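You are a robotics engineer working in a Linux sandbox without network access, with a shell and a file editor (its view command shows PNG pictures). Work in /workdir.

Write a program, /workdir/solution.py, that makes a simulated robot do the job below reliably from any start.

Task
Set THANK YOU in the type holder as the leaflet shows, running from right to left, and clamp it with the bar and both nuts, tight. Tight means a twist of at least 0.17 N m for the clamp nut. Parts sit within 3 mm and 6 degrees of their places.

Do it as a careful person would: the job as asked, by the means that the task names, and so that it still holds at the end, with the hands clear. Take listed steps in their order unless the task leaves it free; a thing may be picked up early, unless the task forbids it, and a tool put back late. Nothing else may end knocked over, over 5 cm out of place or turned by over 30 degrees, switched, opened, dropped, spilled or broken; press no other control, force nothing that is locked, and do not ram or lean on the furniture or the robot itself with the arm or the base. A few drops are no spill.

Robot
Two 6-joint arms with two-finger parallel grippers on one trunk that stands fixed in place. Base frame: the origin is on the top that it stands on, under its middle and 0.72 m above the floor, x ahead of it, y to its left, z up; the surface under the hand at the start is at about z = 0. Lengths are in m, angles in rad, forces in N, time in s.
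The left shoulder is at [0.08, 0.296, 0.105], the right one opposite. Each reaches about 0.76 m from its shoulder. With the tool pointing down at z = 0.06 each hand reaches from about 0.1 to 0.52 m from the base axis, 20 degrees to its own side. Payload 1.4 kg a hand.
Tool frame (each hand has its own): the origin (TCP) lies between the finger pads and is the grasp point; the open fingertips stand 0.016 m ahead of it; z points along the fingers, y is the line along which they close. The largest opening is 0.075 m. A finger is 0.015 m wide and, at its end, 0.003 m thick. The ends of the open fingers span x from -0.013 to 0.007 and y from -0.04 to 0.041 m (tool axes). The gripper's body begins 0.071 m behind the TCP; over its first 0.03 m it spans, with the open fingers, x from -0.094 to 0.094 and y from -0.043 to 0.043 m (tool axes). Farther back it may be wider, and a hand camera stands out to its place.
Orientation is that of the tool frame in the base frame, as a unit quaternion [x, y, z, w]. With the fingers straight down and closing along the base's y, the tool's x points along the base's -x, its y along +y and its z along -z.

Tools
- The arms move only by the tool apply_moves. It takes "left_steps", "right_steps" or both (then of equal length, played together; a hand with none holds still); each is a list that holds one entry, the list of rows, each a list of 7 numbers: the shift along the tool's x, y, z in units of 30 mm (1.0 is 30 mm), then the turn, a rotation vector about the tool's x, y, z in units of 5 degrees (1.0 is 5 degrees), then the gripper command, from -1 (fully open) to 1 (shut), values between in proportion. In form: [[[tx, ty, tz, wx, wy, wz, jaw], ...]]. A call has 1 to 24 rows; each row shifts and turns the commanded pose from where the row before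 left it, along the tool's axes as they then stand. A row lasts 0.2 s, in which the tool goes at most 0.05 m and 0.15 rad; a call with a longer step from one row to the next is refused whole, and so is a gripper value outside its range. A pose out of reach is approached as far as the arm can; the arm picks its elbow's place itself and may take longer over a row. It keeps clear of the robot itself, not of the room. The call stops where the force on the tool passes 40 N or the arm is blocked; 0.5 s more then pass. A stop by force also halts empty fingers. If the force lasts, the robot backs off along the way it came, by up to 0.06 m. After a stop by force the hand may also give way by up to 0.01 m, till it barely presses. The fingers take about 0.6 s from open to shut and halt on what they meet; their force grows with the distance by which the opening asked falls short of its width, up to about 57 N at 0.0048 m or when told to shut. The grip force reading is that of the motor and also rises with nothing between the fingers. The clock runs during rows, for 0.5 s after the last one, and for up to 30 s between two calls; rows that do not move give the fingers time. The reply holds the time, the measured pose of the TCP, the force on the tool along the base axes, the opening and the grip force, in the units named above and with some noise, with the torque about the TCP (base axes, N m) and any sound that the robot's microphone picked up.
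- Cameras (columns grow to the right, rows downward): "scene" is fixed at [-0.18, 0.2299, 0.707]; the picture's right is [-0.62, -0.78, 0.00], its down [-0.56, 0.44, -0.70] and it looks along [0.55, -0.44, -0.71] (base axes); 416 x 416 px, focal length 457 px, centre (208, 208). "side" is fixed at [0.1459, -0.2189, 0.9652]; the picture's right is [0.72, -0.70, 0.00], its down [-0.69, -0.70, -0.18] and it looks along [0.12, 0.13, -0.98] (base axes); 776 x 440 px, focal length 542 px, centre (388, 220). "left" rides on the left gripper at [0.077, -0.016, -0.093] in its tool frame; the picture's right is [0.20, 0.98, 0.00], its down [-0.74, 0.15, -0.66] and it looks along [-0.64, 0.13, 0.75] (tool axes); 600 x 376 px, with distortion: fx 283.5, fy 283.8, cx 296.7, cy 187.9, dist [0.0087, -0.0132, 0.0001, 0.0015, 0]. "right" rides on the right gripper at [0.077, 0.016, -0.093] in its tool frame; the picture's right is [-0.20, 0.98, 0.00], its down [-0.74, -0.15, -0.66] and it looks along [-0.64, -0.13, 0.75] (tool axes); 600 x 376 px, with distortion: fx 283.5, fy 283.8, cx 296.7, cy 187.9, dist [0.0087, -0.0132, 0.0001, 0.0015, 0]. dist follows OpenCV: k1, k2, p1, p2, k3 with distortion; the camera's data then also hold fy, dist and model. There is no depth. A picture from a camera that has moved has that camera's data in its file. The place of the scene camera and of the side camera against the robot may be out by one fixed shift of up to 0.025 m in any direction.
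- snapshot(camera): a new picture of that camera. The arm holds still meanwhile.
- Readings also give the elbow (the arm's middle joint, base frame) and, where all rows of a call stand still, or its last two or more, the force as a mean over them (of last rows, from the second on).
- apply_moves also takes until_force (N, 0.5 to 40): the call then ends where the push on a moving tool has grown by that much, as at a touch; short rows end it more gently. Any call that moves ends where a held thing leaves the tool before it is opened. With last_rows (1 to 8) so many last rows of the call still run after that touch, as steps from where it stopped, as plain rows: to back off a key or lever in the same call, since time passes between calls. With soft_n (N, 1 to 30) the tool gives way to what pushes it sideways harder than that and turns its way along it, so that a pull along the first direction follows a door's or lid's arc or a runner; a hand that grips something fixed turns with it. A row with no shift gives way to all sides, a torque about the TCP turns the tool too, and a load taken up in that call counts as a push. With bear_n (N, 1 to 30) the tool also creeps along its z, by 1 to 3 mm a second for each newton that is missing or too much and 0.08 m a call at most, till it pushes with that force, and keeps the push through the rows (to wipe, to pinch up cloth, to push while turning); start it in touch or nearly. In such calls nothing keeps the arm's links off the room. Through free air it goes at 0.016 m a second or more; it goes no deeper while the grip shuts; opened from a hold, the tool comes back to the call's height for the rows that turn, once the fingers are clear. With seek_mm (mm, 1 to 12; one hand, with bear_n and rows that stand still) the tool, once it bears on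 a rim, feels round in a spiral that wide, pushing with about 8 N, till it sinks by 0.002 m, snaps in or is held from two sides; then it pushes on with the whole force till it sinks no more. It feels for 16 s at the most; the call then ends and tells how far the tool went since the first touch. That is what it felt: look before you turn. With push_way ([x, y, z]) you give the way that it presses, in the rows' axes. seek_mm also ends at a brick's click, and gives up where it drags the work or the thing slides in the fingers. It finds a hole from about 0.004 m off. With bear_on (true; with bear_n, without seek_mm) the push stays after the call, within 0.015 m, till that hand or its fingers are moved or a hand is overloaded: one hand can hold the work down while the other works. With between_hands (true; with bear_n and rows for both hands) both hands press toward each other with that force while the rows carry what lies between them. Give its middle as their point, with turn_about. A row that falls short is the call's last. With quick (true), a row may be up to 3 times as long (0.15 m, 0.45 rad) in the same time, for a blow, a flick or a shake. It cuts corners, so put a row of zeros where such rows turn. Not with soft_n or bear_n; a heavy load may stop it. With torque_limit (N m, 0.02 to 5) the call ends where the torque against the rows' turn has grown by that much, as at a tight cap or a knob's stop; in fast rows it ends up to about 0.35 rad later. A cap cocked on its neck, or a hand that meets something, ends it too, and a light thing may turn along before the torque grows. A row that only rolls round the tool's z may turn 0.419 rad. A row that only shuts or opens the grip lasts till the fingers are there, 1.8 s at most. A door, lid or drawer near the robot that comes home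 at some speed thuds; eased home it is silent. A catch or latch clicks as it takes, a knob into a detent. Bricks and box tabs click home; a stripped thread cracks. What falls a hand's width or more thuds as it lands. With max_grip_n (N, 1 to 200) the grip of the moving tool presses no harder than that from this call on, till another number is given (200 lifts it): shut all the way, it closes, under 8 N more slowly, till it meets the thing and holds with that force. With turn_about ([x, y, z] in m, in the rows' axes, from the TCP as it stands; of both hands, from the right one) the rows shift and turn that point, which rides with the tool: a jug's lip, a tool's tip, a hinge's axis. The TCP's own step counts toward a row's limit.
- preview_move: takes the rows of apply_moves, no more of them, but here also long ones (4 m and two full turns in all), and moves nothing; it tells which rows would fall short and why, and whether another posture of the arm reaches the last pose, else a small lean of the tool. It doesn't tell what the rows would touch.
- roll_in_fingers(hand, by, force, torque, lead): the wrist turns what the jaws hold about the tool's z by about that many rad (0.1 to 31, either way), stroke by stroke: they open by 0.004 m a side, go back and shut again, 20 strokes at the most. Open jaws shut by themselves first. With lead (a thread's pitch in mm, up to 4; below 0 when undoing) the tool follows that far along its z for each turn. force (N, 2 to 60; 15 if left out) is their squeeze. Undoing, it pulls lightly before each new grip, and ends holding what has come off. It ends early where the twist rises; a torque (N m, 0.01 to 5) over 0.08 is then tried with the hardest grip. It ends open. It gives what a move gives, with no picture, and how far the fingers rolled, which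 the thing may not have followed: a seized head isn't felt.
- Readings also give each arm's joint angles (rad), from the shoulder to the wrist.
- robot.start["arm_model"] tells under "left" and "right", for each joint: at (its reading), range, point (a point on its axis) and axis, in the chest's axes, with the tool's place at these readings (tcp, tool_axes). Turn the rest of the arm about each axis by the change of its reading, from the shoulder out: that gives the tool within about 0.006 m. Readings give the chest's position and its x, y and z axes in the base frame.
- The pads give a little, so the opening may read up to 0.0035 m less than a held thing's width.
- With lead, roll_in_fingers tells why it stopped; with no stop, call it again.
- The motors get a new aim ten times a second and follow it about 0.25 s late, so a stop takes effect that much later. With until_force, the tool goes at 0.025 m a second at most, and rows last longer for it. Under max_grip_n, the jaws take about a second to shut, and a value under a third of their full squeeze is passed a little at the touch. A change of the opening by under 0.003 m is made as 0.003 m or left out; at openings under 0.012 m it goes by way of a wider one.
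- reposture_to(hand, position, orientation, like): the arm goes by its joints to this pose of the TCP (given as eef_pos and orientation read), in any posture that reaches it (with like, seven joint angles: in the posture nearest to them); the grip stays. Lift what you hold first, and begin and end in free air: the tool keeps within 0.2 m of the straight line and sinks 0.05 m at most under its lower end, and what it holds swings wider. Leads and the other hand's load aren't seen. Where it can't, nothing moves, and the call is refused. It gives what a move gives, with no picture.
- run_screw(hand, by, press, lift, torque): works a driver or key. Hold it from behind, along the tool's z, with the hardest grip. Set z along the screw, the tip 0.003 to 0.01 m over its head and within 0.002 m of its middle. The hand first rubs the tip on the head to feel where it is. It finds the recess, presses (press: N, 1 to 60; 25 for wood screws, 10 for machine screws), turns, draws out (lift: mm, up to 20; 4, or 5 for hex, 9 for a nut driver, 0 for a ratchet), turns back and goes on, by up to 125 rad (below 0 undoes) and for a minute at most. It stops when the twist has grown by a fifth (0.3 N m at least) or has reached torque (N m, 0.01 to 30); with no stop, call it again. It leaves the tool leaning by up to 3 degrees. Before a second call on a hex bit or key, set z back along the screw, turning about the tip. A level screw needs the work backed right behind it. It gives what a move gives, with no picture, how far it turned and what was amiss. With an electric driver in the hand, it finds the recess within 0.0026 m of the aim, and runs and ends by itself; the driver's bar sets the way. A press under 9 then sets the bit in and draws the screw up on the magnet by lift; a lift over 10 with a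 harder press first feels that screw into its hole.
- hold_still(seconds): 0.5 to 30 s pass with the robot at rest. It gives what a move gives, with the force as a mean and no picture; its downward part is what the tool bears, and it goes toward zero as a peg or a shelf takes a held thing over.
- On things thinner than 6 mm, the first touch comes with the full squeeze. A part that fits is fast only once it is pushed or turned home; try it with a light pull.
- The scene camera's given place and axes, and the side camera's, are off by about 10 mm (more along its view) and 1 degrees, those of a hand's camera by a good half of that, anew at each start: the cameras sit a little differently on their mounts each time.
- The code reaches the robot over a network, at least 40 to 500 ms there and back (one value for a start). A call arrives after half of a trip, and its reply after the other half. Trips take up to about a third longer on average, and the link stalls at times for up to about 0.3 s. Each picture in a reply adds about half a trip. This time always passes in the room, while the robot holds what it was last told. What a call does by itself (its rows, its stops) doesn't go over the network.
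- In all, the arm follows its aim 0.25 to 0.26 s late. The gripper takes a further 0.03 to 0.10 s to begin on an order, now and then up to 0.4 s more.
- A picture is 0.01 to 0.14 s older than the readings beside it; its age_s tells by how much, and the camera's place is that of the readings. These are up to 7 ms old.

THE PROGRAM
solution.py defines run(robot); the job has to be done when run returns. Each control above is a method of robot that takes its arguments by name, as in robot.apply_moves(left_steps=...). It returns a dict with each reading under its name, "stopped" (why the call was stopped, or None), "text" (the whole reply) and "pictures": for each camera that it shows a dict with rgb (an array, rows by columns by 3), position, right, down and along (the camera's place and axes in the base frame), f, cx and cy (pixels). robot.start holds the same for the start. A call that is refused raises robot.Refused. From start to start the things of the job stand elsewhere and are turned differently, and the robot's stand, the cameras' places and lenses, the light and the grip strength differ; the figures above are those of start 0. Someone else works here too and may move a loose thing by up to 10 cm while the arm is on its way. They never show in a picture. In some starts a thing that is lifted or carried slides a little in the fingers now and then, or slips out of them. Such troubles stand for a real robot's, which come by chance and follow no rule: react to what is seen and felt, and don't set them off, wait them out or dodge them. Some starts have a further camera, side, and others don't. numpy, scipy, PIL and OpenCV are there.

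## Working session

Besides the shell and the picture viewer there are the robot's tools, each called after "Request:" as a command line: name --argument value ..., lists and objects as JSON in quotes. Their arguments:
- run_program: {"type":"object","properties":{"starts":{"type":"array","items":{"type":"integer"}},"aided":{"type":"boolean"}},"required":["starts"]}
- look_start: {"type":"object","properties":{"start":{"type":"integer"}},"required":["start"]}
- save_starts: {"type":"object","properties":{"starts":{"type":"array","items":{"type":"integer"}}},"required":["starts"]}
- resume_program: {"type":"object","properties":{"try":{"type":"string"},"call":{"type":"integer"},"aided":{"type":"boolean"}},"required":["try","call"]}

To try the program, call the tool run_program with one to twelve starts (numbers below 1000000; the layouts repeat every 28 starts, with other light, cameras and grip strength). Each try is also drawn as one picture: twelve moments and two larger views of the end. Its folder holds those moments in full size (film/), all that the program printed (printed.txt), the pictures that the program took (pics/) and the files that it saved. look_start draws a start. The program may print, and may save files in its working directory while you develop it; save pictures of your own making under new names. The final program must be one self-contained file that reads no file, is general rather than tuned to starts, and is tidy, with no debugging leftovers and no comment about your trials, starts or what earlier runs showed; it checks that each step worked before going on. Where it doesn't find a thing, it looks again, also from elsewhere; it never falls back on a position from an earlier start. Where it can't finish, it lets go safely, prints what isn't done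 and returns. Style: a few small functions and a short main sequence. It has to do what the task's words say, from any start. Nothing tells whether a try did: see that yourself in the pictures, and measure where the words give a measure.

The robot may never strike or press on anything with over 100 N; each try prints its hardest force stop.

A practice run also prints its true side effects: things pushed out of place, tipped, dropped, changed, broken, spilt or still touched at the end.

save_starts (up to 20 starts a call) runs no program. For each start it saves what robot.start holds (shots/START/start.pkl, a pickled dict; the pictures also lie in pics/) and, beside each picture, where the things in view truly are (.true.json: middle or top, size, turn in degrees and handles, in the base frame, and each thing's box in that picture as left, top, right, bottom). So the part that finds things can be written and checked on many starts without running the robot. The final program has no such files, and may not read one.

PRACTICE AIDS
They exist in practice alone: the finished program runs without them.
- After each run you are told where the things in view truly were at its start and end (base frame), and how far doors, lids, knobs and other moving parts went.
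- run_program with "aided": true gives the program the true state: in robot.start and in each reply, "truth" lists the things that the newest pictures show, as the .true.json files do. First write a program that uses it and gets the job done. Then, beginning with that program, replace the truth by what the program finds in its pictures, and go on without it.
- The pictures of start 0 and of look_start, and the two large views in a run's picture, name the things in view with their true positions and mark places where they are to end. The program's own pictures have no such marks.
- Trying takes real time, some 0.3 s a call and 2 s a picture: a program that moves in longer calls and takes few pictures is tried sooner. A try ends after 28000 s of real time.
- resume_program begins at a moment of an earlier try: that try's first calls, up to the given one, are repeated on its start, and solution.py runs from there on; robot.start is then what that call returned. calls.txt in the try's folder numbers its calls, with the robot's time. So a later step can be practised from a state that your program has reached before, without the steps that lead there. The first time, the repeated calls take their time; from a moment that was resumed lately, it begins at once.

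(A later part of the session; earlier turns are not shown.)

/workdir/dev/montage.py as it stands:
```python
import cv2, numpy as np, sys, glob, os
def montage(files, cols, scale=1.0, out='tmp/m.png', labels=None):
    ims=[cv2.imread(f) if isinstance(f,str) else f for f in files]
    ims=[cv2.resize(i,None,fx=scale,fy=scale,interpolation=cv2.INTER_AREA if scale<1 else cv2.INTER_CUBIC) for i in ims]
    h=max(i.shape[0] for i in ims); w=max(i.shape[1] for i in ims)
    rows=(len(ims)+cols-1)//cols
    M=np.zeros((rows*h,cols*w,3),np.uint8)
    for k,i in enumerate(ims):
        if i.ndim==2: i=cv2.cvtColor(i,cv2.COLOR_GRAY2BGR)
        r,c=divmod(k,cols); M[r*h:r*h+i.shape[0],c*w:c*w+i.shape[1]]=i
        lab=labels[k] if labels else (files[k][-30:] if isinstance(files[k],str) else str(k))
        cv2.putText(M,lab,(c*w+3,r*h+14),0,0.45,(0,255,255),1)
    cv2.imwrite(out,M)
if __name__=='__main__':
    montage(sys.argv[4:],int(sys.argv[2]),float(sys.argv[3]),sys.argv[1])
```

View /workdir/tmp/m1.png

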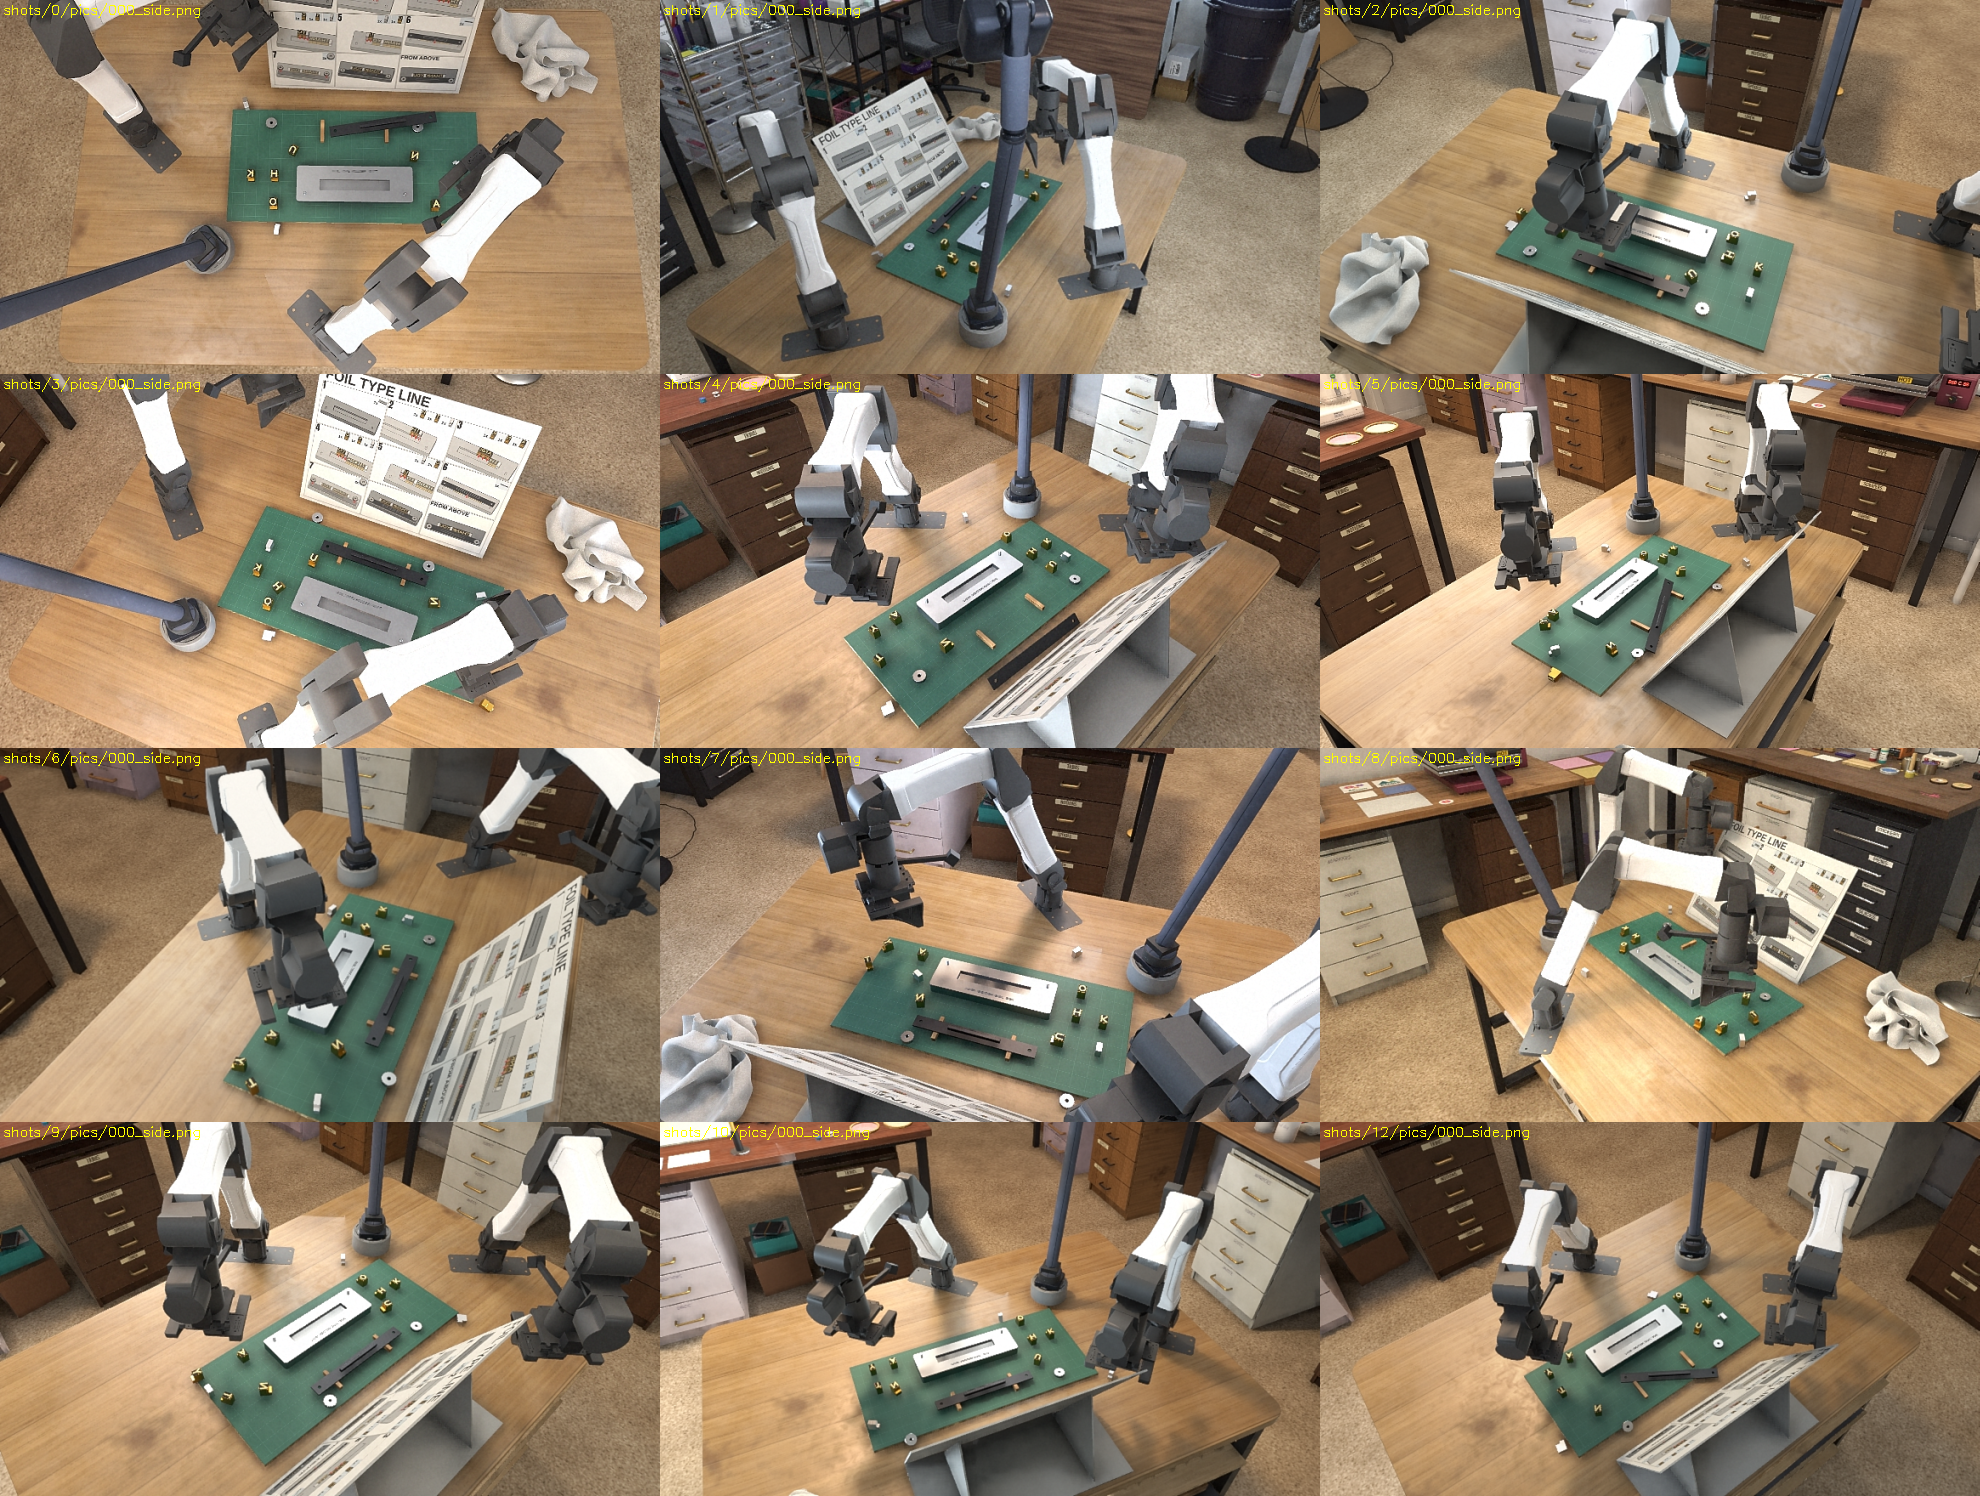

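View /workdir/tmp/a.png

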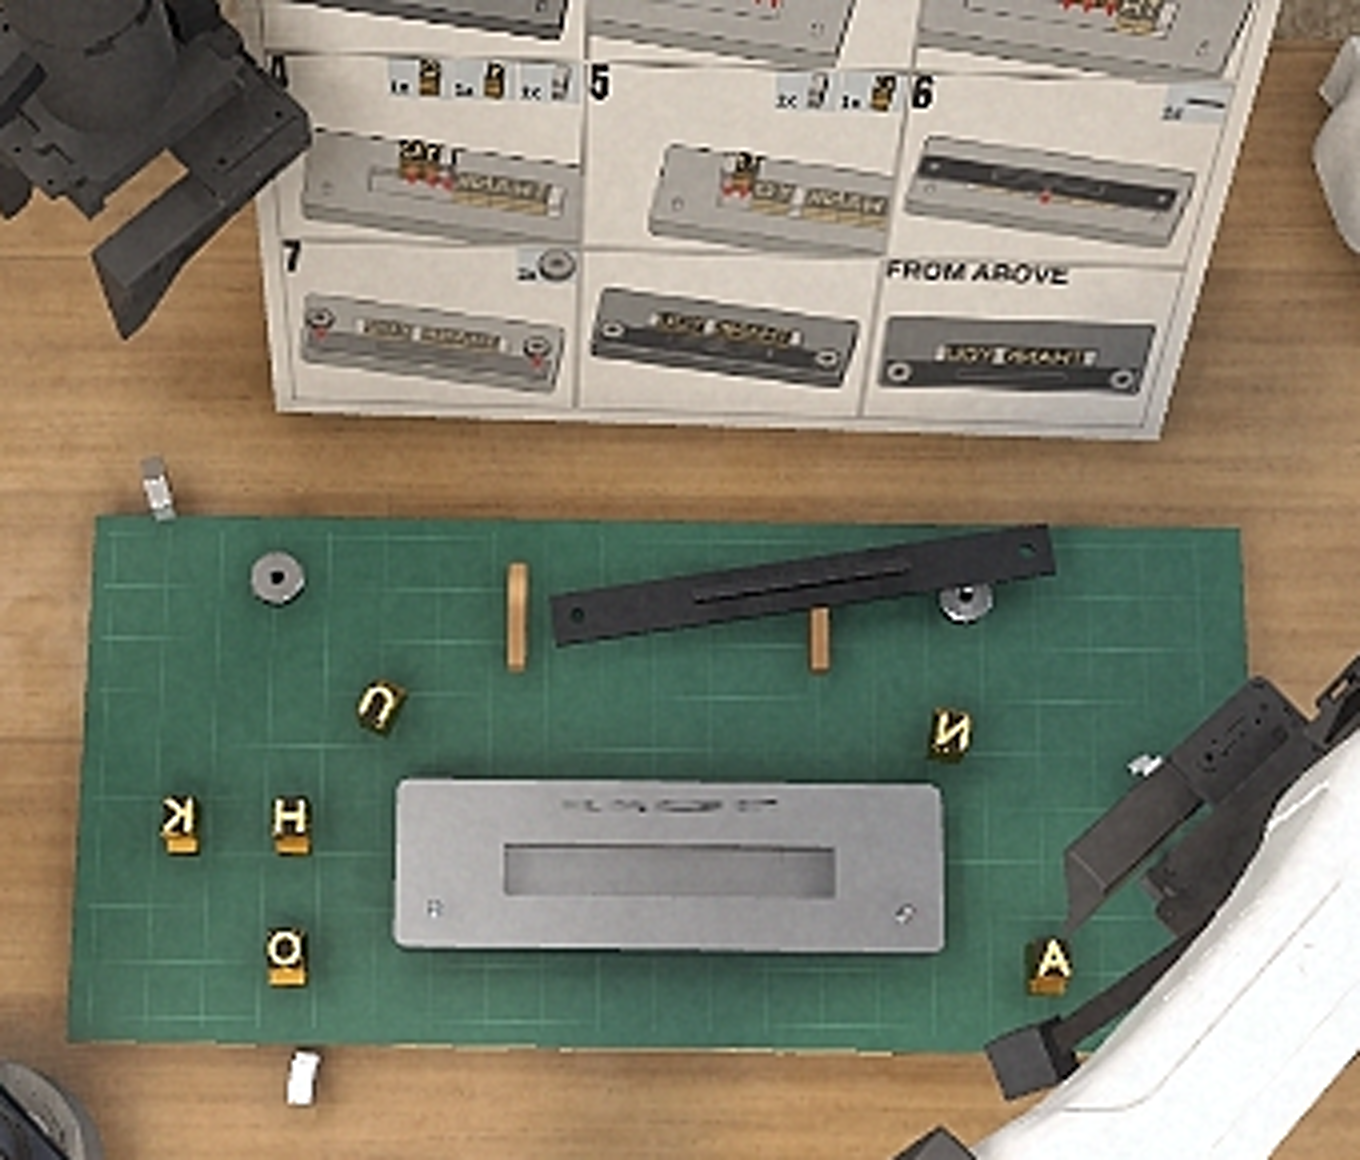

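```bash
cd /workdir; cat > dev/truth.py <<'E'
import json,glob,numpy as np,pickle,os
def things(s):
    d={}
    best=[]
    for f in glob.glob(f'/workdir/shots/{s}/pics/*.true.json'):
        for t in json.load(open(f))['things']:
            k=(t['name'],tuple(t['centre']))
            d.setdefault(k,t)
    return list(d.values())
STARTS=sorted(int(os.path.basename(p)) for p in glob.glob('/workdir/shots/*'))
if __name__=='__main__':
    for s in STARTS:
        T=things(s)
        H=[t for t in T if t['name']=='type holder'][0]
        B=[t for t in T if 'board' in t['name']][0]
        a=np.radians(H['yaw']); R=np.array([[np.cos(a),np.sin(a)],[-np.sin(a),np.cos(a)]])
        o=[]
        for t in sorted(T,key=lambda t:t['name']):
            if t is H or t is B: continue
            p=R@(np.array(t['centre'][:2])-H['centre'][:2])*1000
            n=t['name'].replace('letter ','').replace(' type','').replace('blank spacer','_').replace('clamp ','')
            o.append(f"{n}({p[0]:.0f},{p[1]:.0f},{(t['yaw']-H['yaw']+180)%360-180:.0f}"+(f",T{t['tilt']}" if t['tilt'] else '')+(",off" if t['foot_top_z'][0]<0.004 else '')+")")
        pb=R@(np.array(B['centre'][:2])-H['centre'][:2])*1000
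        print(s,H['centre'][:2],H['yaw'],'B',pb.round(),B['yaw'],len(T),' '.join(o))
E
python3 dev/truth.py
```

```text
0 [0.311, -0.113] -45.0 B [ 0. 45.] -45.0 16 _(-162,-95,174,off) _(-239,181,14,T29,off) _(221,45,-146) bar(60,135,-172,T5) nut(-182,136,0) nut(138,132,93) a(170,-42,0) h(-170,17,0) k(-220,18,0) n(129,65,170) o(-170,-42,0) t(265,22,-143) u(-131,76,157) y(265,-59,129)
1 [0.311, -0.113] -45.0 B [ 0. 45.] -45.0 16 _(-190,-141,-86,off) _(-244,183,29,T21,off) _(268,86,3) bar(0,120,0) nut(-182,136,0) nut(138,107,44) a(153,-42,163) h(-170,17,0) k(-220,18,0) n(182,79,45) o(-170,-42,0) t(246,27,-66) u(-136,62,98) y(221,-42,0)
2 [0.29, -0.25] -90.0 B [ 0. 45.] -90.0 16 _(-155,-175,122,off) _(-220,78,0) _(282,99,-12,T90,off) bar(0,120,0) nut(-150,137,-153) nut(204,144,88) a(155,-61,9) h(-160,14,86) k(-220,18,0) n(170,78,0) o(-155,-39,93) t(279,62,-3,off) u(-109,82,54) y(295,-36,82,T90,off)
3 [0.311, -0.113] -45.0 B [ 0. 45.] -45.0 16 _(-144,-99,74,T90,off) _(-220,77,0) _(227,129,121) bar(0,120,0) nut(-153,183,91,off) nut(110,156,-156) a(153,-27,43) h(-163,-1,152) k(-220,18,0) n(144,81,109) o(-170,-42,0) t(284,78,101,T25,off) u(-120,79,-5) y(294,-76,-103,T90,off)
4 [0.311, -0.113] -45.0 B [ 0. 45.] -45.0 16 _(-152,-200,157,off) _(-220,77,0) _(289,108,135,T90,off) bar(12,199,178,T138,off) nut(-182,136,0) nut(213,98,16) a(170,-42,0) h(-170,17,0) k(-220,18,0) n(136,82,-87) o(-168,-66,-2) t(250,22,8) u(-170,78,0) y(221,-42,0)
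5 [0.311, -0.113] -45.0 B [ 0. 45.] -45.0 16 _(-132,-144,-163,off) _(-295,200,159,off) _(242,23,57) bar(13,136,23,T23) nut(-163,186,-63,off) nut(144,166,137) a(161,-59,1) h(-170,17,0) k(-220,18,0) n(170,119,172) o(-148,-30,99) t(284,61,-180,T90,off) u(-149,87,42) y(196,-50,-138)
6 [0.311, -0.184] -45.0 B [ 0. 45.] -45.0 16 _(-192,-88,74,off) _(-221,78,0) _(250,82,107) bar(0,120,0) nut(-182,137,0) nut(163,168,-116) a(170,-42,0) h(-151,8,136) k(-220,18,0) n(146,72,160) o(-170,-42,0) t(263,-27,-33) u(-107,65,24) y(238,-66,12)
7 [0.311, -0.113] -45.0 B [ 0. 45.] -45.0 16 _(-143,-154,-35,off) _(-220,77,0) _(158,15,60) bar(0,120,0) nut(-184,185,9,off) nut(117,154,-54) a(170,-42,0) h(-170,17,0) k(-220,18,0) n(126,72,20) o(-170,-42,0) t(267,17,-141) u(-146,81,89) y(254,-42,137)
8 [0.311, -0.113] -45.0 B [ 0. 45.] -45.0 16 _(-137,-160,-83,off) _(-248,202,52,off) _(268,-32,-128) bar(9,172,-7,T17,off) nut(-182,136,0) nut(202,115,122) a(179,-67,15) h(-170,17,0) k(-220,18,0) n(183,71,-149) o(-154,-31,27) t(240,36,82) u(-141,85,109) y(221,-42,0)
9 [0.311, -0.113] -45.0 B [ 0. 45.] -45.0 16 _(-194,-135,140,off) _(-258,187,-176,T90,off) _(264,-16,-3) bar(0,120,0) nut(-158,137,-107) nut(106,153,-49) a(170,-42,0) h(-170,17,0) k(-220,18,0) n(183,54,-125) o(-170,-42,0) t(249,23,29) u(-148,57,78) y(266,-59,79)
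10 [0.311, -0.113] -45.0 B [ 0. 45.] -45.0 16 _(-132,-92,-16,T25,off) _(-293,186,133,off) _(254,114,-117) bar(0,120,0) nut(-182,136,0) nut(191,174,37,T35,off) a(170,-42,0) h(-170,17,0) k(-220,18,0) n(185,37,-161) o(-171,-57,0) t(220,18,0) u(-153,83,-43) y(221,-42,0)
12 [0.311, -0.113] -45.0 B [ 0. 45.] -45.0 16 _(-127,-97,29,T90,off) _(-220,77,0) _(288,127,-33,T90,off) bar(-9,128,147) nut(-160,132,33) nut(146,175,120,T32,off) a(157,-54,-24) h(-158,-1,-134) k(-220,18,0) n(178,106,-30) o(-170,-42,0) t(220,18,0) u(-146,68,117) y(221,-42,0)
13 [0.311, -0.184] -45.0 B [ 0. 45.] -45.0 16 _(-215,-89,-79,off) _(-221,78,0) _(276,44,176,off) bar(-13,105,-17,T3) nut(-151,173,-28,T41,off) nut(168,175,-96,T32,off) a(177,-18,105) h(-170,18,0) k(-220,18,0) n(167,65,-6) o(-146,-53,163) t(221,37,-59) u(-165,71,-113) y(226,-66,60)
14 [0.346, -0.148] -45.0 B [ 1. 45.] -45.0 16 _(-190,-101,-155,T90,off) _(-219,78,0) _(256,86,-22) bar(1,120,0) nut(-181,137,0) nut(216,112,-16) a(161,-57,160) h(-161,19,-114) k(-219,17,0) n(126,69,73) o(-170,-42,0) t(265,47,-74) u(-127,66,80) y(198,-57,36)
15 [0.276, -0.219] -45.0 B [-0. 45.] -45.0 16 _(-105,-124,114,off) _(-272,201,-112,off) _(247,157,99) bar(-7,110,-11) nut(-182,136,0) nut(167,126,-78) a(165,-67,-8) h(-170,17,0) k(-220,18,0) n(196,59,-123) o(-170,-42,0) t(286,31,-95,T90,off) u(-154,91,-120) y(235,-56,85)
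16 [0.311, -0.113] -45.0 B [ 0. 45.] -45.0 16 _(-107,-200,-67,off) _(-226,197,-140,off) _(260,79,167) bar(0,120,0) nut(-182,136,0) nut(134,131,159) a(170,-42,0) h(-170,17,0) k(-220,18,0) n(194,63,54) o(-170,-42,0) t(282,28,69,T32,off) u(-170,78,0) y(244,-66,18)
17 [0.295, -0.095] -45.0 B [ 0. 45.] -45.0 16 _(-220,-43,0) _(-220,77,0) _(250,97,-67) bar(-21,194,-2,off) nut(-182,137,0) nut(182,138,0) a(159,-26,97) h(-170,17,0) k(-220,18,0) n(203,59,20) o(-149,-59,-110) t(301,93,142,off) u(-114,87,92) y(220,-42,0)
18 [0.311, -0.113] -45.0 B [ 0. 45.] -45.0 16 _(-109,-190,167,off) _(-220,77,0) _(239,143,-36) bar(0,120,0) nut(-208,184,-1,off) nut(113,187,117,off) a(221,-21,0) h(-170,17,0) k(-220,18,0) n(203,66,0) o(-144,-26,6) t(244,29,36) u(-144,103,-45) y(262,-47,-135)
19 [0.311, -0.113] -45.0 B [ 0. 45.] -45.0 16 _(-161,-160,169,off) _(-220,77,0) _(251,165,105) bar(45,158,17,T13,off) nut(-160,132,19) nut(149,142,-110) a(170,-42,0) h(-150,1,-63) k(-220,18,0) n(99,75,-49) o(-143,-69,-67) t(227,59,-81) u(-151,90,-45) y(221,-42,0)
20 [0.311, -0.113] -45.0 B [ 0. 45.] -45.0 16 _(-151,-91,-7,T27,off) _(-220,77,0) _(225,136,-180) bar(29,166,-15,T19,off) nut(-182,136,0) nut(154,141,64) a(170,-42,0) h(-170,17,0) k(-220,18,0) n(111,70,113) o(-170,-42,0) t(251,30,-49) u(-170,78,0) y(221,-42,0)
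21 [0.311, -0.113] -45.0 B [ 0. 45.] -45.0 16 _(-117,-97,-116,T90,off) _(-220,77,0) _(280,178,103,off) bar(0,120,0) nut(-184,187,135,off) nut(198,177,78,T29,off) a(170,-42,0) h(-170,17,0) k(-220,18,0) n(170,77,0) o(-170,-42,0) t(247,59,-61) u(-170,78,0) y(221,-42,0)
22 [0.311, -0.113] -45.0 B [ 0. 45.] -45.0 16 _(-218,-88,-17,T35,off) _(-220,77,0) _(259,21,-108) bar(-16,147,-12,T3) nut(-182,136,0) nut(213,185,179,off) a(170,-42,0) h(-144,-2,172) k(-220,18,0) n(182,33,-86) o(-170,-42,0) t(220,18,0) u(-170,78,0) y(241,-63,-144)
23 [0.311, -0.113] -45.0 B [ 0. 45.] -45.0 16 _(-141,-91,-154,T37,off) _(-220,77,0) _(250,23,-1) bar(0,120,0) nut(-198,190,177,off) nut(169,189,-58,off) a(155,-18,-103) h(-170,17,0) k(-220,18,0) n(185,54,-142) o(-170,-42,0) t(220,18,0) u(-120,81,91) y(224,-56,-115)
24 [0.311, -0.113] -45.0 B [ 0. 45.] -45.0 16 _(-124,-120,-172,off) _(-220,77,0) _(263,134,-166) bar(0,120,0) nut(-182,188,-77,off) nut(107,143,98) a(153,-38,25) h(-170,17,0) k(-220,18,0) n(200,59,51) o(-170,-42,0) t(220,18,0) u(-134,66,-105) y(267,-37,169)
25 [0.311, -0.101] -46.0 B [-0. 45.] -46.0 16 _(-130,-218,114,off) _(-221,75,0) _(286,142,23,off) bar(0,120,0) nut(-183,135,0) nut(177,129,52) a(170,-42,0) h(-166,5,82) k(-220,15,0) n(181,58,-138) o(-142,-65,-108) t(284,-36,66,off) u(-110,81,96) y(220,-41,0)
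26 [0.311, -0.113] -45.0 B [ 0. 45.] -45.0 16 _(-180,-135,39,off) _(-238,194,68,off) _(231,152,52) bar(16,177,0,T29,off) nut(-160,130,-118) nut(117,116,0) a(185,-23,90) h(-151,2,-92) k(-220,18,0) n(133,71,-117) o(-170,-42,0) t(281,-8,79,T31,off) u(-152,88,-75) y(240,-54,-177)
27 [0.276, -0.219] -45.0 B [-0. 45.] -45.0 16 _(-179,-95,-102,T90,off) _(-220,77,0) _(263,116,155) bar(46,163,-4) nut(-166,173,9,T41,off) nut(117,185,-140,off) a(170,-42,0) h(-170,17,0) k(-220,18,0) n(148,49,-95) o(-170,-42,0) t(234,33,132) u(-145,88,33) y(220,-43,0)
28 [0.311, -0.113] -45.0 B [ 0. 45.] -45.0 16 _(-162,-95,174,off) _(-239,181,14,T29,off) _(221,45,-146) bar(60,135,-172,T5) nut(-182,136,0) nut(138,132,93) a(170,-42,0) h(-170,17,0) k(-220,18,0) n(129,65,170) o(-170,-42,0) t(265,22,-143) u(-131,76,157) y(265,-59,129)
29 [0.311, -0.113] -45.0 B [ 0. 45.] -45.0 16 _(-190,-141,-86,off) _(-244,183,29,T21,off) _(268,86,3) bar(0,120,0) nut(-182,136,0) nut(138,107,44) a(153,-42,163) h(-170,17,0) k(-220,18,0) n(182,79,45) o(-170,-42,0) t(246,27,-66) u(-136,62,98) y(221,-42,0)
39 [0.311, -0.113] -45.0 B [ 0. 45.] -45.0 16 _(-110,-74,-64) _(-220,77,0) _(223,110,-117) bar(18,161,-10,T22,off) nut(-182,136,0) nut(126,187,-14,off) a(170,-42,0) h(-170,17,0) k(-220,18,0) n(196,69,-90) o(-170,-42,0) t(220,18,0) u(-146,71,51) y(221,-42,0)
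```

```bash
cd /workdir; cat > solution.py <<'E'
import numpy as np, pickle, os, time, sys
from scipy.spatial.transform import Rotation as Rot

def pose(r,h):
    return np.array(r[h+'_eef_pos']), Rot.from_quat(r[h+'_orientation']).as_matrix()
def down(yaw,pitch=0):
    return Rot.from_euler('z',yaw,degrees=True).as_matrix()@np.diag([-1.,1,-1])@Rot.from_euler('y',pitch,degrees=True).as_matrix()
def rows(p,R,p1,R1,jaw):
    rv=Rot.from_matrix(R.T@R1).as_rotvec()
    n=max(1,int(np.ceil(max(np.linalg.norm(p1-p)/0.03,np.linalg.norm(rv)/0.14))))
    out=[];Rk=R
    for k in range(n):
        out.append([*(Rk.T@(p1-p)/n/0.03),*(rv/n/np.radians(5)),jaw]);Rk=Rk@Rot.from_rotvec(rv/n).as_matrix()
    return [[float(x) for x in r] for r in out]
def run(robot):
    print(os.getcwd(), os.path.exists('/workdir/dev/truth.py'), os.cpu_count(), [m for m in dir(robot) if m[0]!='_'])
    r=robot.start; log=[r]
    p,R=pose(r,'right')
    def go(p1,R1,jaw=-1,snap=True):
        nonlocal p,R,r
        p1=np.array(p1,float)
        rs=rows(p,R,p1,R1,jaw)
        t=time.time()
        for i in range(0,len(rs),24):
            r=robot.apply_moves(right_steps=[rs[i:i+24]])
        p,R=p1,R1
        pm,Rm=pose(r,'right')
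        print('goal',p1,'err mm',((pm-p1)*1000).round(1),np.degrees(Rot.from_matrix(Rm@R1.T).as_rotvec()).round(2),r['stopped'],list(r['pictures']),r['time_s'],round(time.time()-t,1))
        if snap:
            t=time.time()
            r=robot.snapshot(camera='right'); log.append(r)
            pm,Rm=pose(r,'right')
            print('   snap err mm',((pm-p1)*1000).round(1),r['time_s'],round(time.time()-t,1))
    go([0.33,-0.15,0.14],down(45))
    print(r['text'])
    go([0.33,-0.09,0.16],down(45,-20))
    go([0.40,-0.02,0.20],down(45,-45))
    go([0.40,-0.02,0.12],down(45,-40))
    go([0.33,-0.15,0.14],down(45),snap=False)
    go([0.311,-0.113,0.07],down(45))
    go([0.311,-0.113,0.07],down(-45))
    go([0.203,0.019,0.06],down(-45))
    go([0.203,0.019,0.05],down(45))
    go([0.203,0.019,0.05],down(135))
    go([0.203,0.019,0.1],down(45),snap=False)
    go([0.129,-0.066,0.1],down(45),snap=False)
    go([0.129,-0.066,0.04],down(45))
    go([0.129,-0.066,0.04],down(125))
    go([0.129,-0.066,0.1],down(45),snap=False)
    go([0.279,0.112,0.08],down(45),snap=False)
    go([0.279,0.112,0.04],down(45))
    go([0.279,0.112,0.1],down(45),snap=False)
    go([0.449,-0.06,0.08],down(45))
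    go([0.449,-0.06,0.07],down(-37))
    pickle.dump(log,open('log.pkl','wb'))
E
```

```text
(no output)
```

Request:
run_program --starts '[0]' --aided true

```text
start 0: the program crashed; ended at 2 s after 2 calls; force stops 0; side effects: none; picture: runs/004_start0/film.png
truly, at the start (base frame, m): type holder middle [0.311, -0.113, 0.025], turned -45.0 degrees; blank spacer middle [0.129, -0.066, 0.01], turned 129.0 degrees; letter t type middle [0.514, -0.285, 0.02], turned 172.0 degrees; letter h type middle [0.203, 0.019, 0.02], turned -45.0 degrees; letter a type middle [0.401, -0.263, 0.02], turned -45.0 degrees; letter n type middle [0.448, -0.158, 0.02], turned 125.0 degrees; letter k type middle [0.168, 0.055, 0.02], turned -45.0 degrees; blank spacer middle [0.27, 0.184, 0.014], turned -31.0 degrees; letter y type middle [0.457, -0.342, 0.02], turned 84.0 degrees; letter o type middle [0.161, -0.023, 0.02], turned -45.0 degrees; letter u type middle [0.272, 0.033, 0.02], turned 112.0 degrees; blank spacer middle [0.499, -0.237, 0.018], turned 169.0 degrees; clamp bar middle [0.449, -0.06, 0.024], turned 143.0 degrees; clamp nut middle [0.279, 0.112, 0.012], turned -45.0 degrees; clamp nut middle [0.502, -0.117, 0.012], turned 48.0 degrees; foil type project board middle [0.343, -0.081, 0.009], turned -45.0 degrees
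truly, at the end (base frame, m): type holder middle [0.311, -0.113, 0.025], turned -45.0 degrees; blank spacer middle [0.129, -0.066, 0.01], turned 129.0 degrees; letter t type middle [0.514, -0.285, 0.02], turned 172.0 degrees; letter h type middle [0.203, 0.019, 0.02], turned -45.0 degrees; letter a type middle [0.401, -0.263, 0.02], turned -45.0 degrees; letter n type middle [0.448, -0.158, 0.02], turned 125.0 degrees; letter k type middle [0.168, 0.055, 0.02], turned -45.0 degrees; blank spacer middle [0.27, 0.184, 0.014], turned -31.0 degrees; letter y type middle [0.457, -0.342, 0.02], turned 84.0 degrees; letter o type middle [0.161, -0.023, 0.02], turned -45.0 degrees; letter u type middle [0.272, 0.033, 0.02], turned 112.0 degrees; blank spacer middle [0.499, -0.237, 0.018], turned 169.0 degrees; clamp bar middle [0.449, -0.06, 0.024], turned 143.0 degrees; clamp nut middle [0.279, 0.112, 0.012], turned -45.0 degrees; clamp nut middle [0.502, -0.117, 0.012], turned 48.0 degrees; foil type project board middle [0.343, -0.081, 0.009], turned -45.0 degrees
/workdir/runs/004_start0 True 2 ['Refused', 'start']
goal [ 0.33 -0.15  0.14] err mm [ 2.6  2.5 -6.1] [ 0.13  1.17 -1.57] None [] 1.8 1.3
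Traceback (most recent call last):
  File "solution.py", line 34, in run
    go([0.33,-0.15,0.14],down(45))
    ~~^^^^^^^^^^^^^^^^^^^^^^^^^^^^
  File "solution.py", line 32, in go
    pm,Rm=pose(r,'right')
          ~~~~^^^^^^^^^^^
  File "solution.py", line 5, in pose
    return np.array(r[h+'_eef_pos']), Rot.from_quat(r[h+'_orientation']).as_matrix()
                    ~^^^^^^^^^^^^^^
KeyError: 'right_eef_pos'
```

```bash
cd /workdir; python3 - <<'E'
s=open('solution.py').read()
s=s.replace("""            r=robot.snapshot(camera='right'); log.append(r)
            pm,Rm=pose(r,'right')
            print('   snap err mm',((pm-p1)*1000).round(1),r['time_s'],round(time.time()-t,1))""","""            q=robot.snapshot(camera='right'); log.append((r,q))
            print('   snap',list(q),q['text'][:300] if len(log)==2 else '',round(time.time()-t,1))""")
open('solution.py','w').write(s)
E
```

```text
(no output)
```

Request:
run_program --starts '[0]' --aided true

```text
start 0: the program ran to its end; ended at 43 s after 34 calls; force stops 0; side effects: type bar is still touched; picture: runs/005_start0/film.png
truly, at the start (base frame, m): type holder middle [0.311, -0.113, 0.025], turned -45.0 degrees; blank spacer middle [0.129, -0.066, 0.01], turned 129.0 degrees; letter t type middle [0.514, -0.285, 0.02], turned 172.0 degrees; letter h type middle [0.203, 0.019, 0.02], turned -45.0 degrees; letter a type middle [0.401, -0.263, 0.02], turned -45.0 degrees; letter n type middle [0.448, -0.158, 0.02], turned 125.0 degrees; letter k type middle [0.168, 0.055, 0.02], turned -45.0 degrees; blank spacer middle [0.27, 0.184, 0.014], turned -31.0 degrees; letter y type middle [0.457, -0.342, 0.02], turned 84.0 degrees; letter o type middle [0.161, -0.023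, 0.02], turned -45.0 degrees; letter u type middle [0.272, 0.033, 0.02], turned 112.0 degrees; blank spacer middle [0.499, -0.237, 0.018], turned 169.0 degrees; clamp bar middle [0.449, -0.06, 0.024], turned 143.0 degrees; clamp nut middle [0.279, 0.112, 0.012], turned -45.0 degrees; clamp nut middle [0.502, -0.117, 0.012], turned 48.0 degrees; foil type project board middle [0.343, -0.081, 0.009], turned -45.0 degrees
truly, at the end (base frame, m): type holder middle [0.311, -0.113, 0.025], turned -45.0 degrees; blank spacer middle [0.129, -0.066, 0.01], turned 129.0 degrees; letter t type middle [0.514, -0.285, 0.02], turned 172.0 degrees; letter h type middle [0.203, 0.019, 0.02], turned -45.0 degrees; letter a type middle [0.401, -0.263, 0.02], turned -45.0 degrees; letter n type middle [0.448, -0.158, 0.02], turned 125.0 degrees; letter k type middle [0.168, 0.055, 0.02], turned -45.0 degrees; blank spacer middle [0.27, 0.184, 0.014], turned -31.0 degrees; letter y type middle [0.457, -0.342, 0.02], turned 84.0 degrees; letter o type middle [0.161, -0.023, 0.02], turned -45.0 degrees; letter u type middle [0.272, 0.033, 0.02], turned 111.0 degrees; blank spacer middle [0.499, -0.237, 0.018], turned 169.0 degrees; clamp bar middle [0.451, -0.061, 0.024], turned 143.0 degrees; clamp nut middle [0.279, 0.112, 0.012], turned -45.0 degrees; clamp nut middle [0.502, -0.117, 0.012], turned 48.0 degrees; foil type project board middle [0.343, -0.081, 0.009], turned -45.0 degrees
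.0], [0.0, 0.0, 1.0]]
goal [ 0.33 -0.09  0.16] err mm [-0.1 -7.4 -0.2] [-2.23  1.35  0.6 ] None [] 3.3 0.9
   snap ['stopped', 'text', 'taken', 'truth', 'pictures']  0.9
goal [ 0.4  -0.02  0.2 ] err mm [ 0.7 -7.6 -4.6] [-2.17  0.85 -0.3 ] None [] 5.0 1.1
   snap ['stopped', 'text', 'taken', 'truth', 'pictures']  0.7
goal [ 0.4  -0.02  0.12] err mm [-0.4 -4.9  6.4] [-0.4   0.1  -0.07] None [] 6.5 1.0
   snap ['stopped', 'text', 'taken', 'truth', 'pictures']  0.5
goal [ 0.33 -0.15  0.14] err mm [-1.   7.7 -1.5] [ 2.02 -1.27 -0.59] None [] 8.4 1.2
goal [ 0.311 -0.113  0.07 ] err mm [-1.7 -1.7  9.6] [0.65 0.52 1.05] None [] 9.7 0.9
   snap ['stopped', 'text', 'taken', 'truth', 'pictures']  0.5
goal [ 0.311 -0.113  0.07 ] err mm [-2.   1.5 -3.1] [-0.11  1.53  3.06] None [] 13.0 2.2
   snap ['stopped', 'text', 'taken', 'truth', 'pictures']  0.7
goal [0.203 0.019 0.06 ] err mm [-5.2 -8.2  2.3] [-0.07  1.02  1.93] None [] 15.1 1.4
   snap ['stopped', 'text', 'taken', 'truth', 'pictures']  0.5
goal [0.203 0.019 0.05 ] err mm [-2.7 -2.3  2.9] [ 0.59  0.37 -2.69] None [] 18.3 2.2
   snap ['stopped', 'text', 'taken', 'truth', 'pictures']  0.6
goal [0.203 0.019 0.05 ] err mm [ 0.2 -1.6 -4.3] [-1.1   0.95 -3.05] None [] 21.6 2.1
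   snap ['stopped', 'text', 'taken', 'truth', 'pictures']  0.6
goal [0.203 0.019 0.1  ] err mm [-2.7 -2.1  0.8] [0.4  0.54 2.9 ] None [] 24.8 2.0
goal [ 0.129 -0.066  0.1  ] err mm [ 1.8 -1.4  2.5] [-0.91  0.99  0.8 ] None [] 26.3 1.1
goal [ 0.129 -0.066  0.04 ] err mm [ 0.2 -1.   8.5] [-0.05  0.72  0.39] None [] 27.6 0.8
   snap ['stopped', 'text', 'taken', 'truth', 'pictures']  0.6
goal [ 0.129 -0.066  0.04 ] err mm [-1.6 -0.1  0.3] [-0.81  0.68 -2.8 ] None [] 30.5 1.7
   snap ['stopped', 'text', 'taken', 'truth', 'pictures']  0.6
goal [ 0.129 -0.066  0.1  ] err mm [-3.4 -2.2 -7.3] [-1.06  1.05  2.8 ] None [] 33.4 1.7
goal [0.279 0.112 0.08 ] err mm [-24.4 -21.1   3.8] [ 2.11 -0.61 -0.59] None [] 35.5 1.4
goal [0.279 0.112 0.04 ] err mm [-27.3 -26.2  37.8] [ 0.68  0.16 -0.44] None [] 36.4 0.6
   snap ['stopped', 'text', 'taken', 'truth', 'pictures']  0.6
goal [0.279 0.112 0.1  ] err mm [-27.4 -27.  -18.8] [ 0.53  0.22 -0.48] None [] 37.4 0.7
goal [ 0.449 -0.06   0.08 ] err mm [-25.8 -27.7  -6. ] [ 1.14 -1.26 -1.42] None [] 39.9 1.7
   snap ['stopped', 'text', 'taken', 'truth', 'pictures']  0.5
goal [ 0.449 -0.06   0.07 ] err mm [-31.1 -27.5 -20.5] [0.11 2.14 3.39] None [] 42.9 2.9
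   snap ['stopped', 'text', 'taken', 'truth', 'pictures']  0.9
```

```bash
cd /workdir; ls runs/005_start0 runs/005_start0/pics | head -60 | tr '\n' ' '; head -c 1500 runs/005_start0/printed.txt; echo; head -c 1500 runs/005_start0/calls.txt; cd runs/005_start0; python3 - <<'E'
import pickle,cv2,sys
sys.path.insert(0,'/workdir/dev')
from montage import montage
L=pickle.load(open('log.pkl','rb'))
ims=[q['pictures']['right']['rgb'][...,::-1].copy() for r,q in L[1:]]
montage(ims,3,1.0,'/workdir/tmp/m.png')
print(L[1][1]['text'][:300], L[1][1]['taken'])
E
```

```text
runs/005_start0: calls.txt film film.png log.pkl pics printed.txt solution.py  runs/005_start0/pics: 000_left.json 000_left.png 000_right.json 000_right.png 000_scene.json 000_scene.png 000_side.json 000_side.png 002_right.json 002_right.png 004_right.json 004_right.png 007_right.json 007_right.png 009_right.json 009_right.png 012_right.json 012_right.png 015_right.json 015_right.png 017_right.json 017_right.png 020_right.json 020_right.png 022_right.json 022_right.png 027_right.json 027_right.png 030_right.json 030_right.png 035_right.json 035_right.png 038_right.json 038_right.png 041_right.json 041_right.png /workdir/runs/005_start0 True 2 ['Refused', 'start']
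goal [ 0.33 -0.15  0.14] err mm [ 3.4  3.  -5.1] [ 0.37  0.9  -1.57] None [] 1.8 1.3
   snap ['stopped', 'text', 'taken', 'truth', 'pictures'] taken 0.7
time_s: 1.8
left_eef_pos: [0.2983, 0.2427, 0.1259]
left_orientation: [0.004, 1.0, -0.008, -0.004]
left_ft_force: [-0.1, 1.2, -0.6]
left_wrist_torque: [-0.01, 0.0, -0.05]
left_gripper_width: 0.075
left_grip_force: 0.1
left_joint angles: [0.192, 0.066, 0.0, 1.756, 1.326, 1.553, 0.185]
left_elbow: [0.097, 0.2929, 0.3679]
right_eef_pos: [0.3334, -0.147, 0.1349]
right_orientation: [-0.37, 0.929, 0.006, -0.006]
right_ft_force: [4.9, 3.0, 1.5]
right_wrist_torque: [0.04, -0.02, -0.05]
right_gripper_width: 0.075
right_grip_force: 0.0
right_joint angles: [0.534, 0.337, 0.0, 1.391, 1.424, 1.557, -0.225]
right_elbow: [0.152, -0.245, 0.354]
right joints allow a turn about the tool's z of: [2.443, -1.745]
chest position: [0.0001, -0.0001, 0.105]
chest axes: [[1.0, 0.0, 0.0], [0.0, 1.0, 0.0], [0.0, 0.0, 1.0]]
goal [ 0.33 -0.09  0.16] err mm [-0.1 -7.4 -0.2] [-2.23  1.35  0.6 ] None [] 3.3 0.9
   snap ['stopped', 'text', 'taken', 'truth', 'pictures']  0.9
goal [ 0.4  -0.02  0.2 ] err mm [ 0.7 -7.6 -4.6] [-2.17  0.85 -0.3 ] None [] 5.0 1.1
   snap ['stopped', 'text', 'taken', 'truth', 'pictures']  0.7
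goal [ 0.4  -0.02  0.12] err mm [-0.4 -4.9  6.4] [-0.4   0.1  -0.07] None [] 6.5 1.0
   snap ['stopped', 'text', 'taken', 'truth', 'pictures']  0.5
goal [ 0.33 -0.15  0.14] err mm [-1.   7.7 -
1 1.8 s apply_moves
2 1.9 s snapshot
3 3.3 s apply_moves
4 3.5 s snapshot
5 5.0 s apply_moves
6 5.2 s snapshot
7 6.5 s apply_moves
8 6.6 s snapshot
9 8.4 s apply_moves
10 9.7 s apply_moves
11 9.9 s snapshot
12 13.0 s apply_moves
13 13.2 s snapshot
14 15.1 s apply_moves
15 15.2 s snapshot
16 18.3 s apply_moves
17 18.5 s snapshot
18 21.6 s apply_moves
19 21.7 s snapshot
20 24.8 s apply_moves
21 26.3 s apply_moves
22 27.6 s apply_moves
23 27.8 s snapshot
24 30.5 s apply_moves
25 30.7 s snapshot
26 33.4 s apply_moves
27 35.5 s apply_moves
28 36.4 s apply_moves
29 36.5 s snapshot
30 37.4 s apply_moves
31 39.9 s apply_moves
32 40.0 s snapshot
33 42.9 s apply_moves
34 43.1 s snapshot
taken 
```

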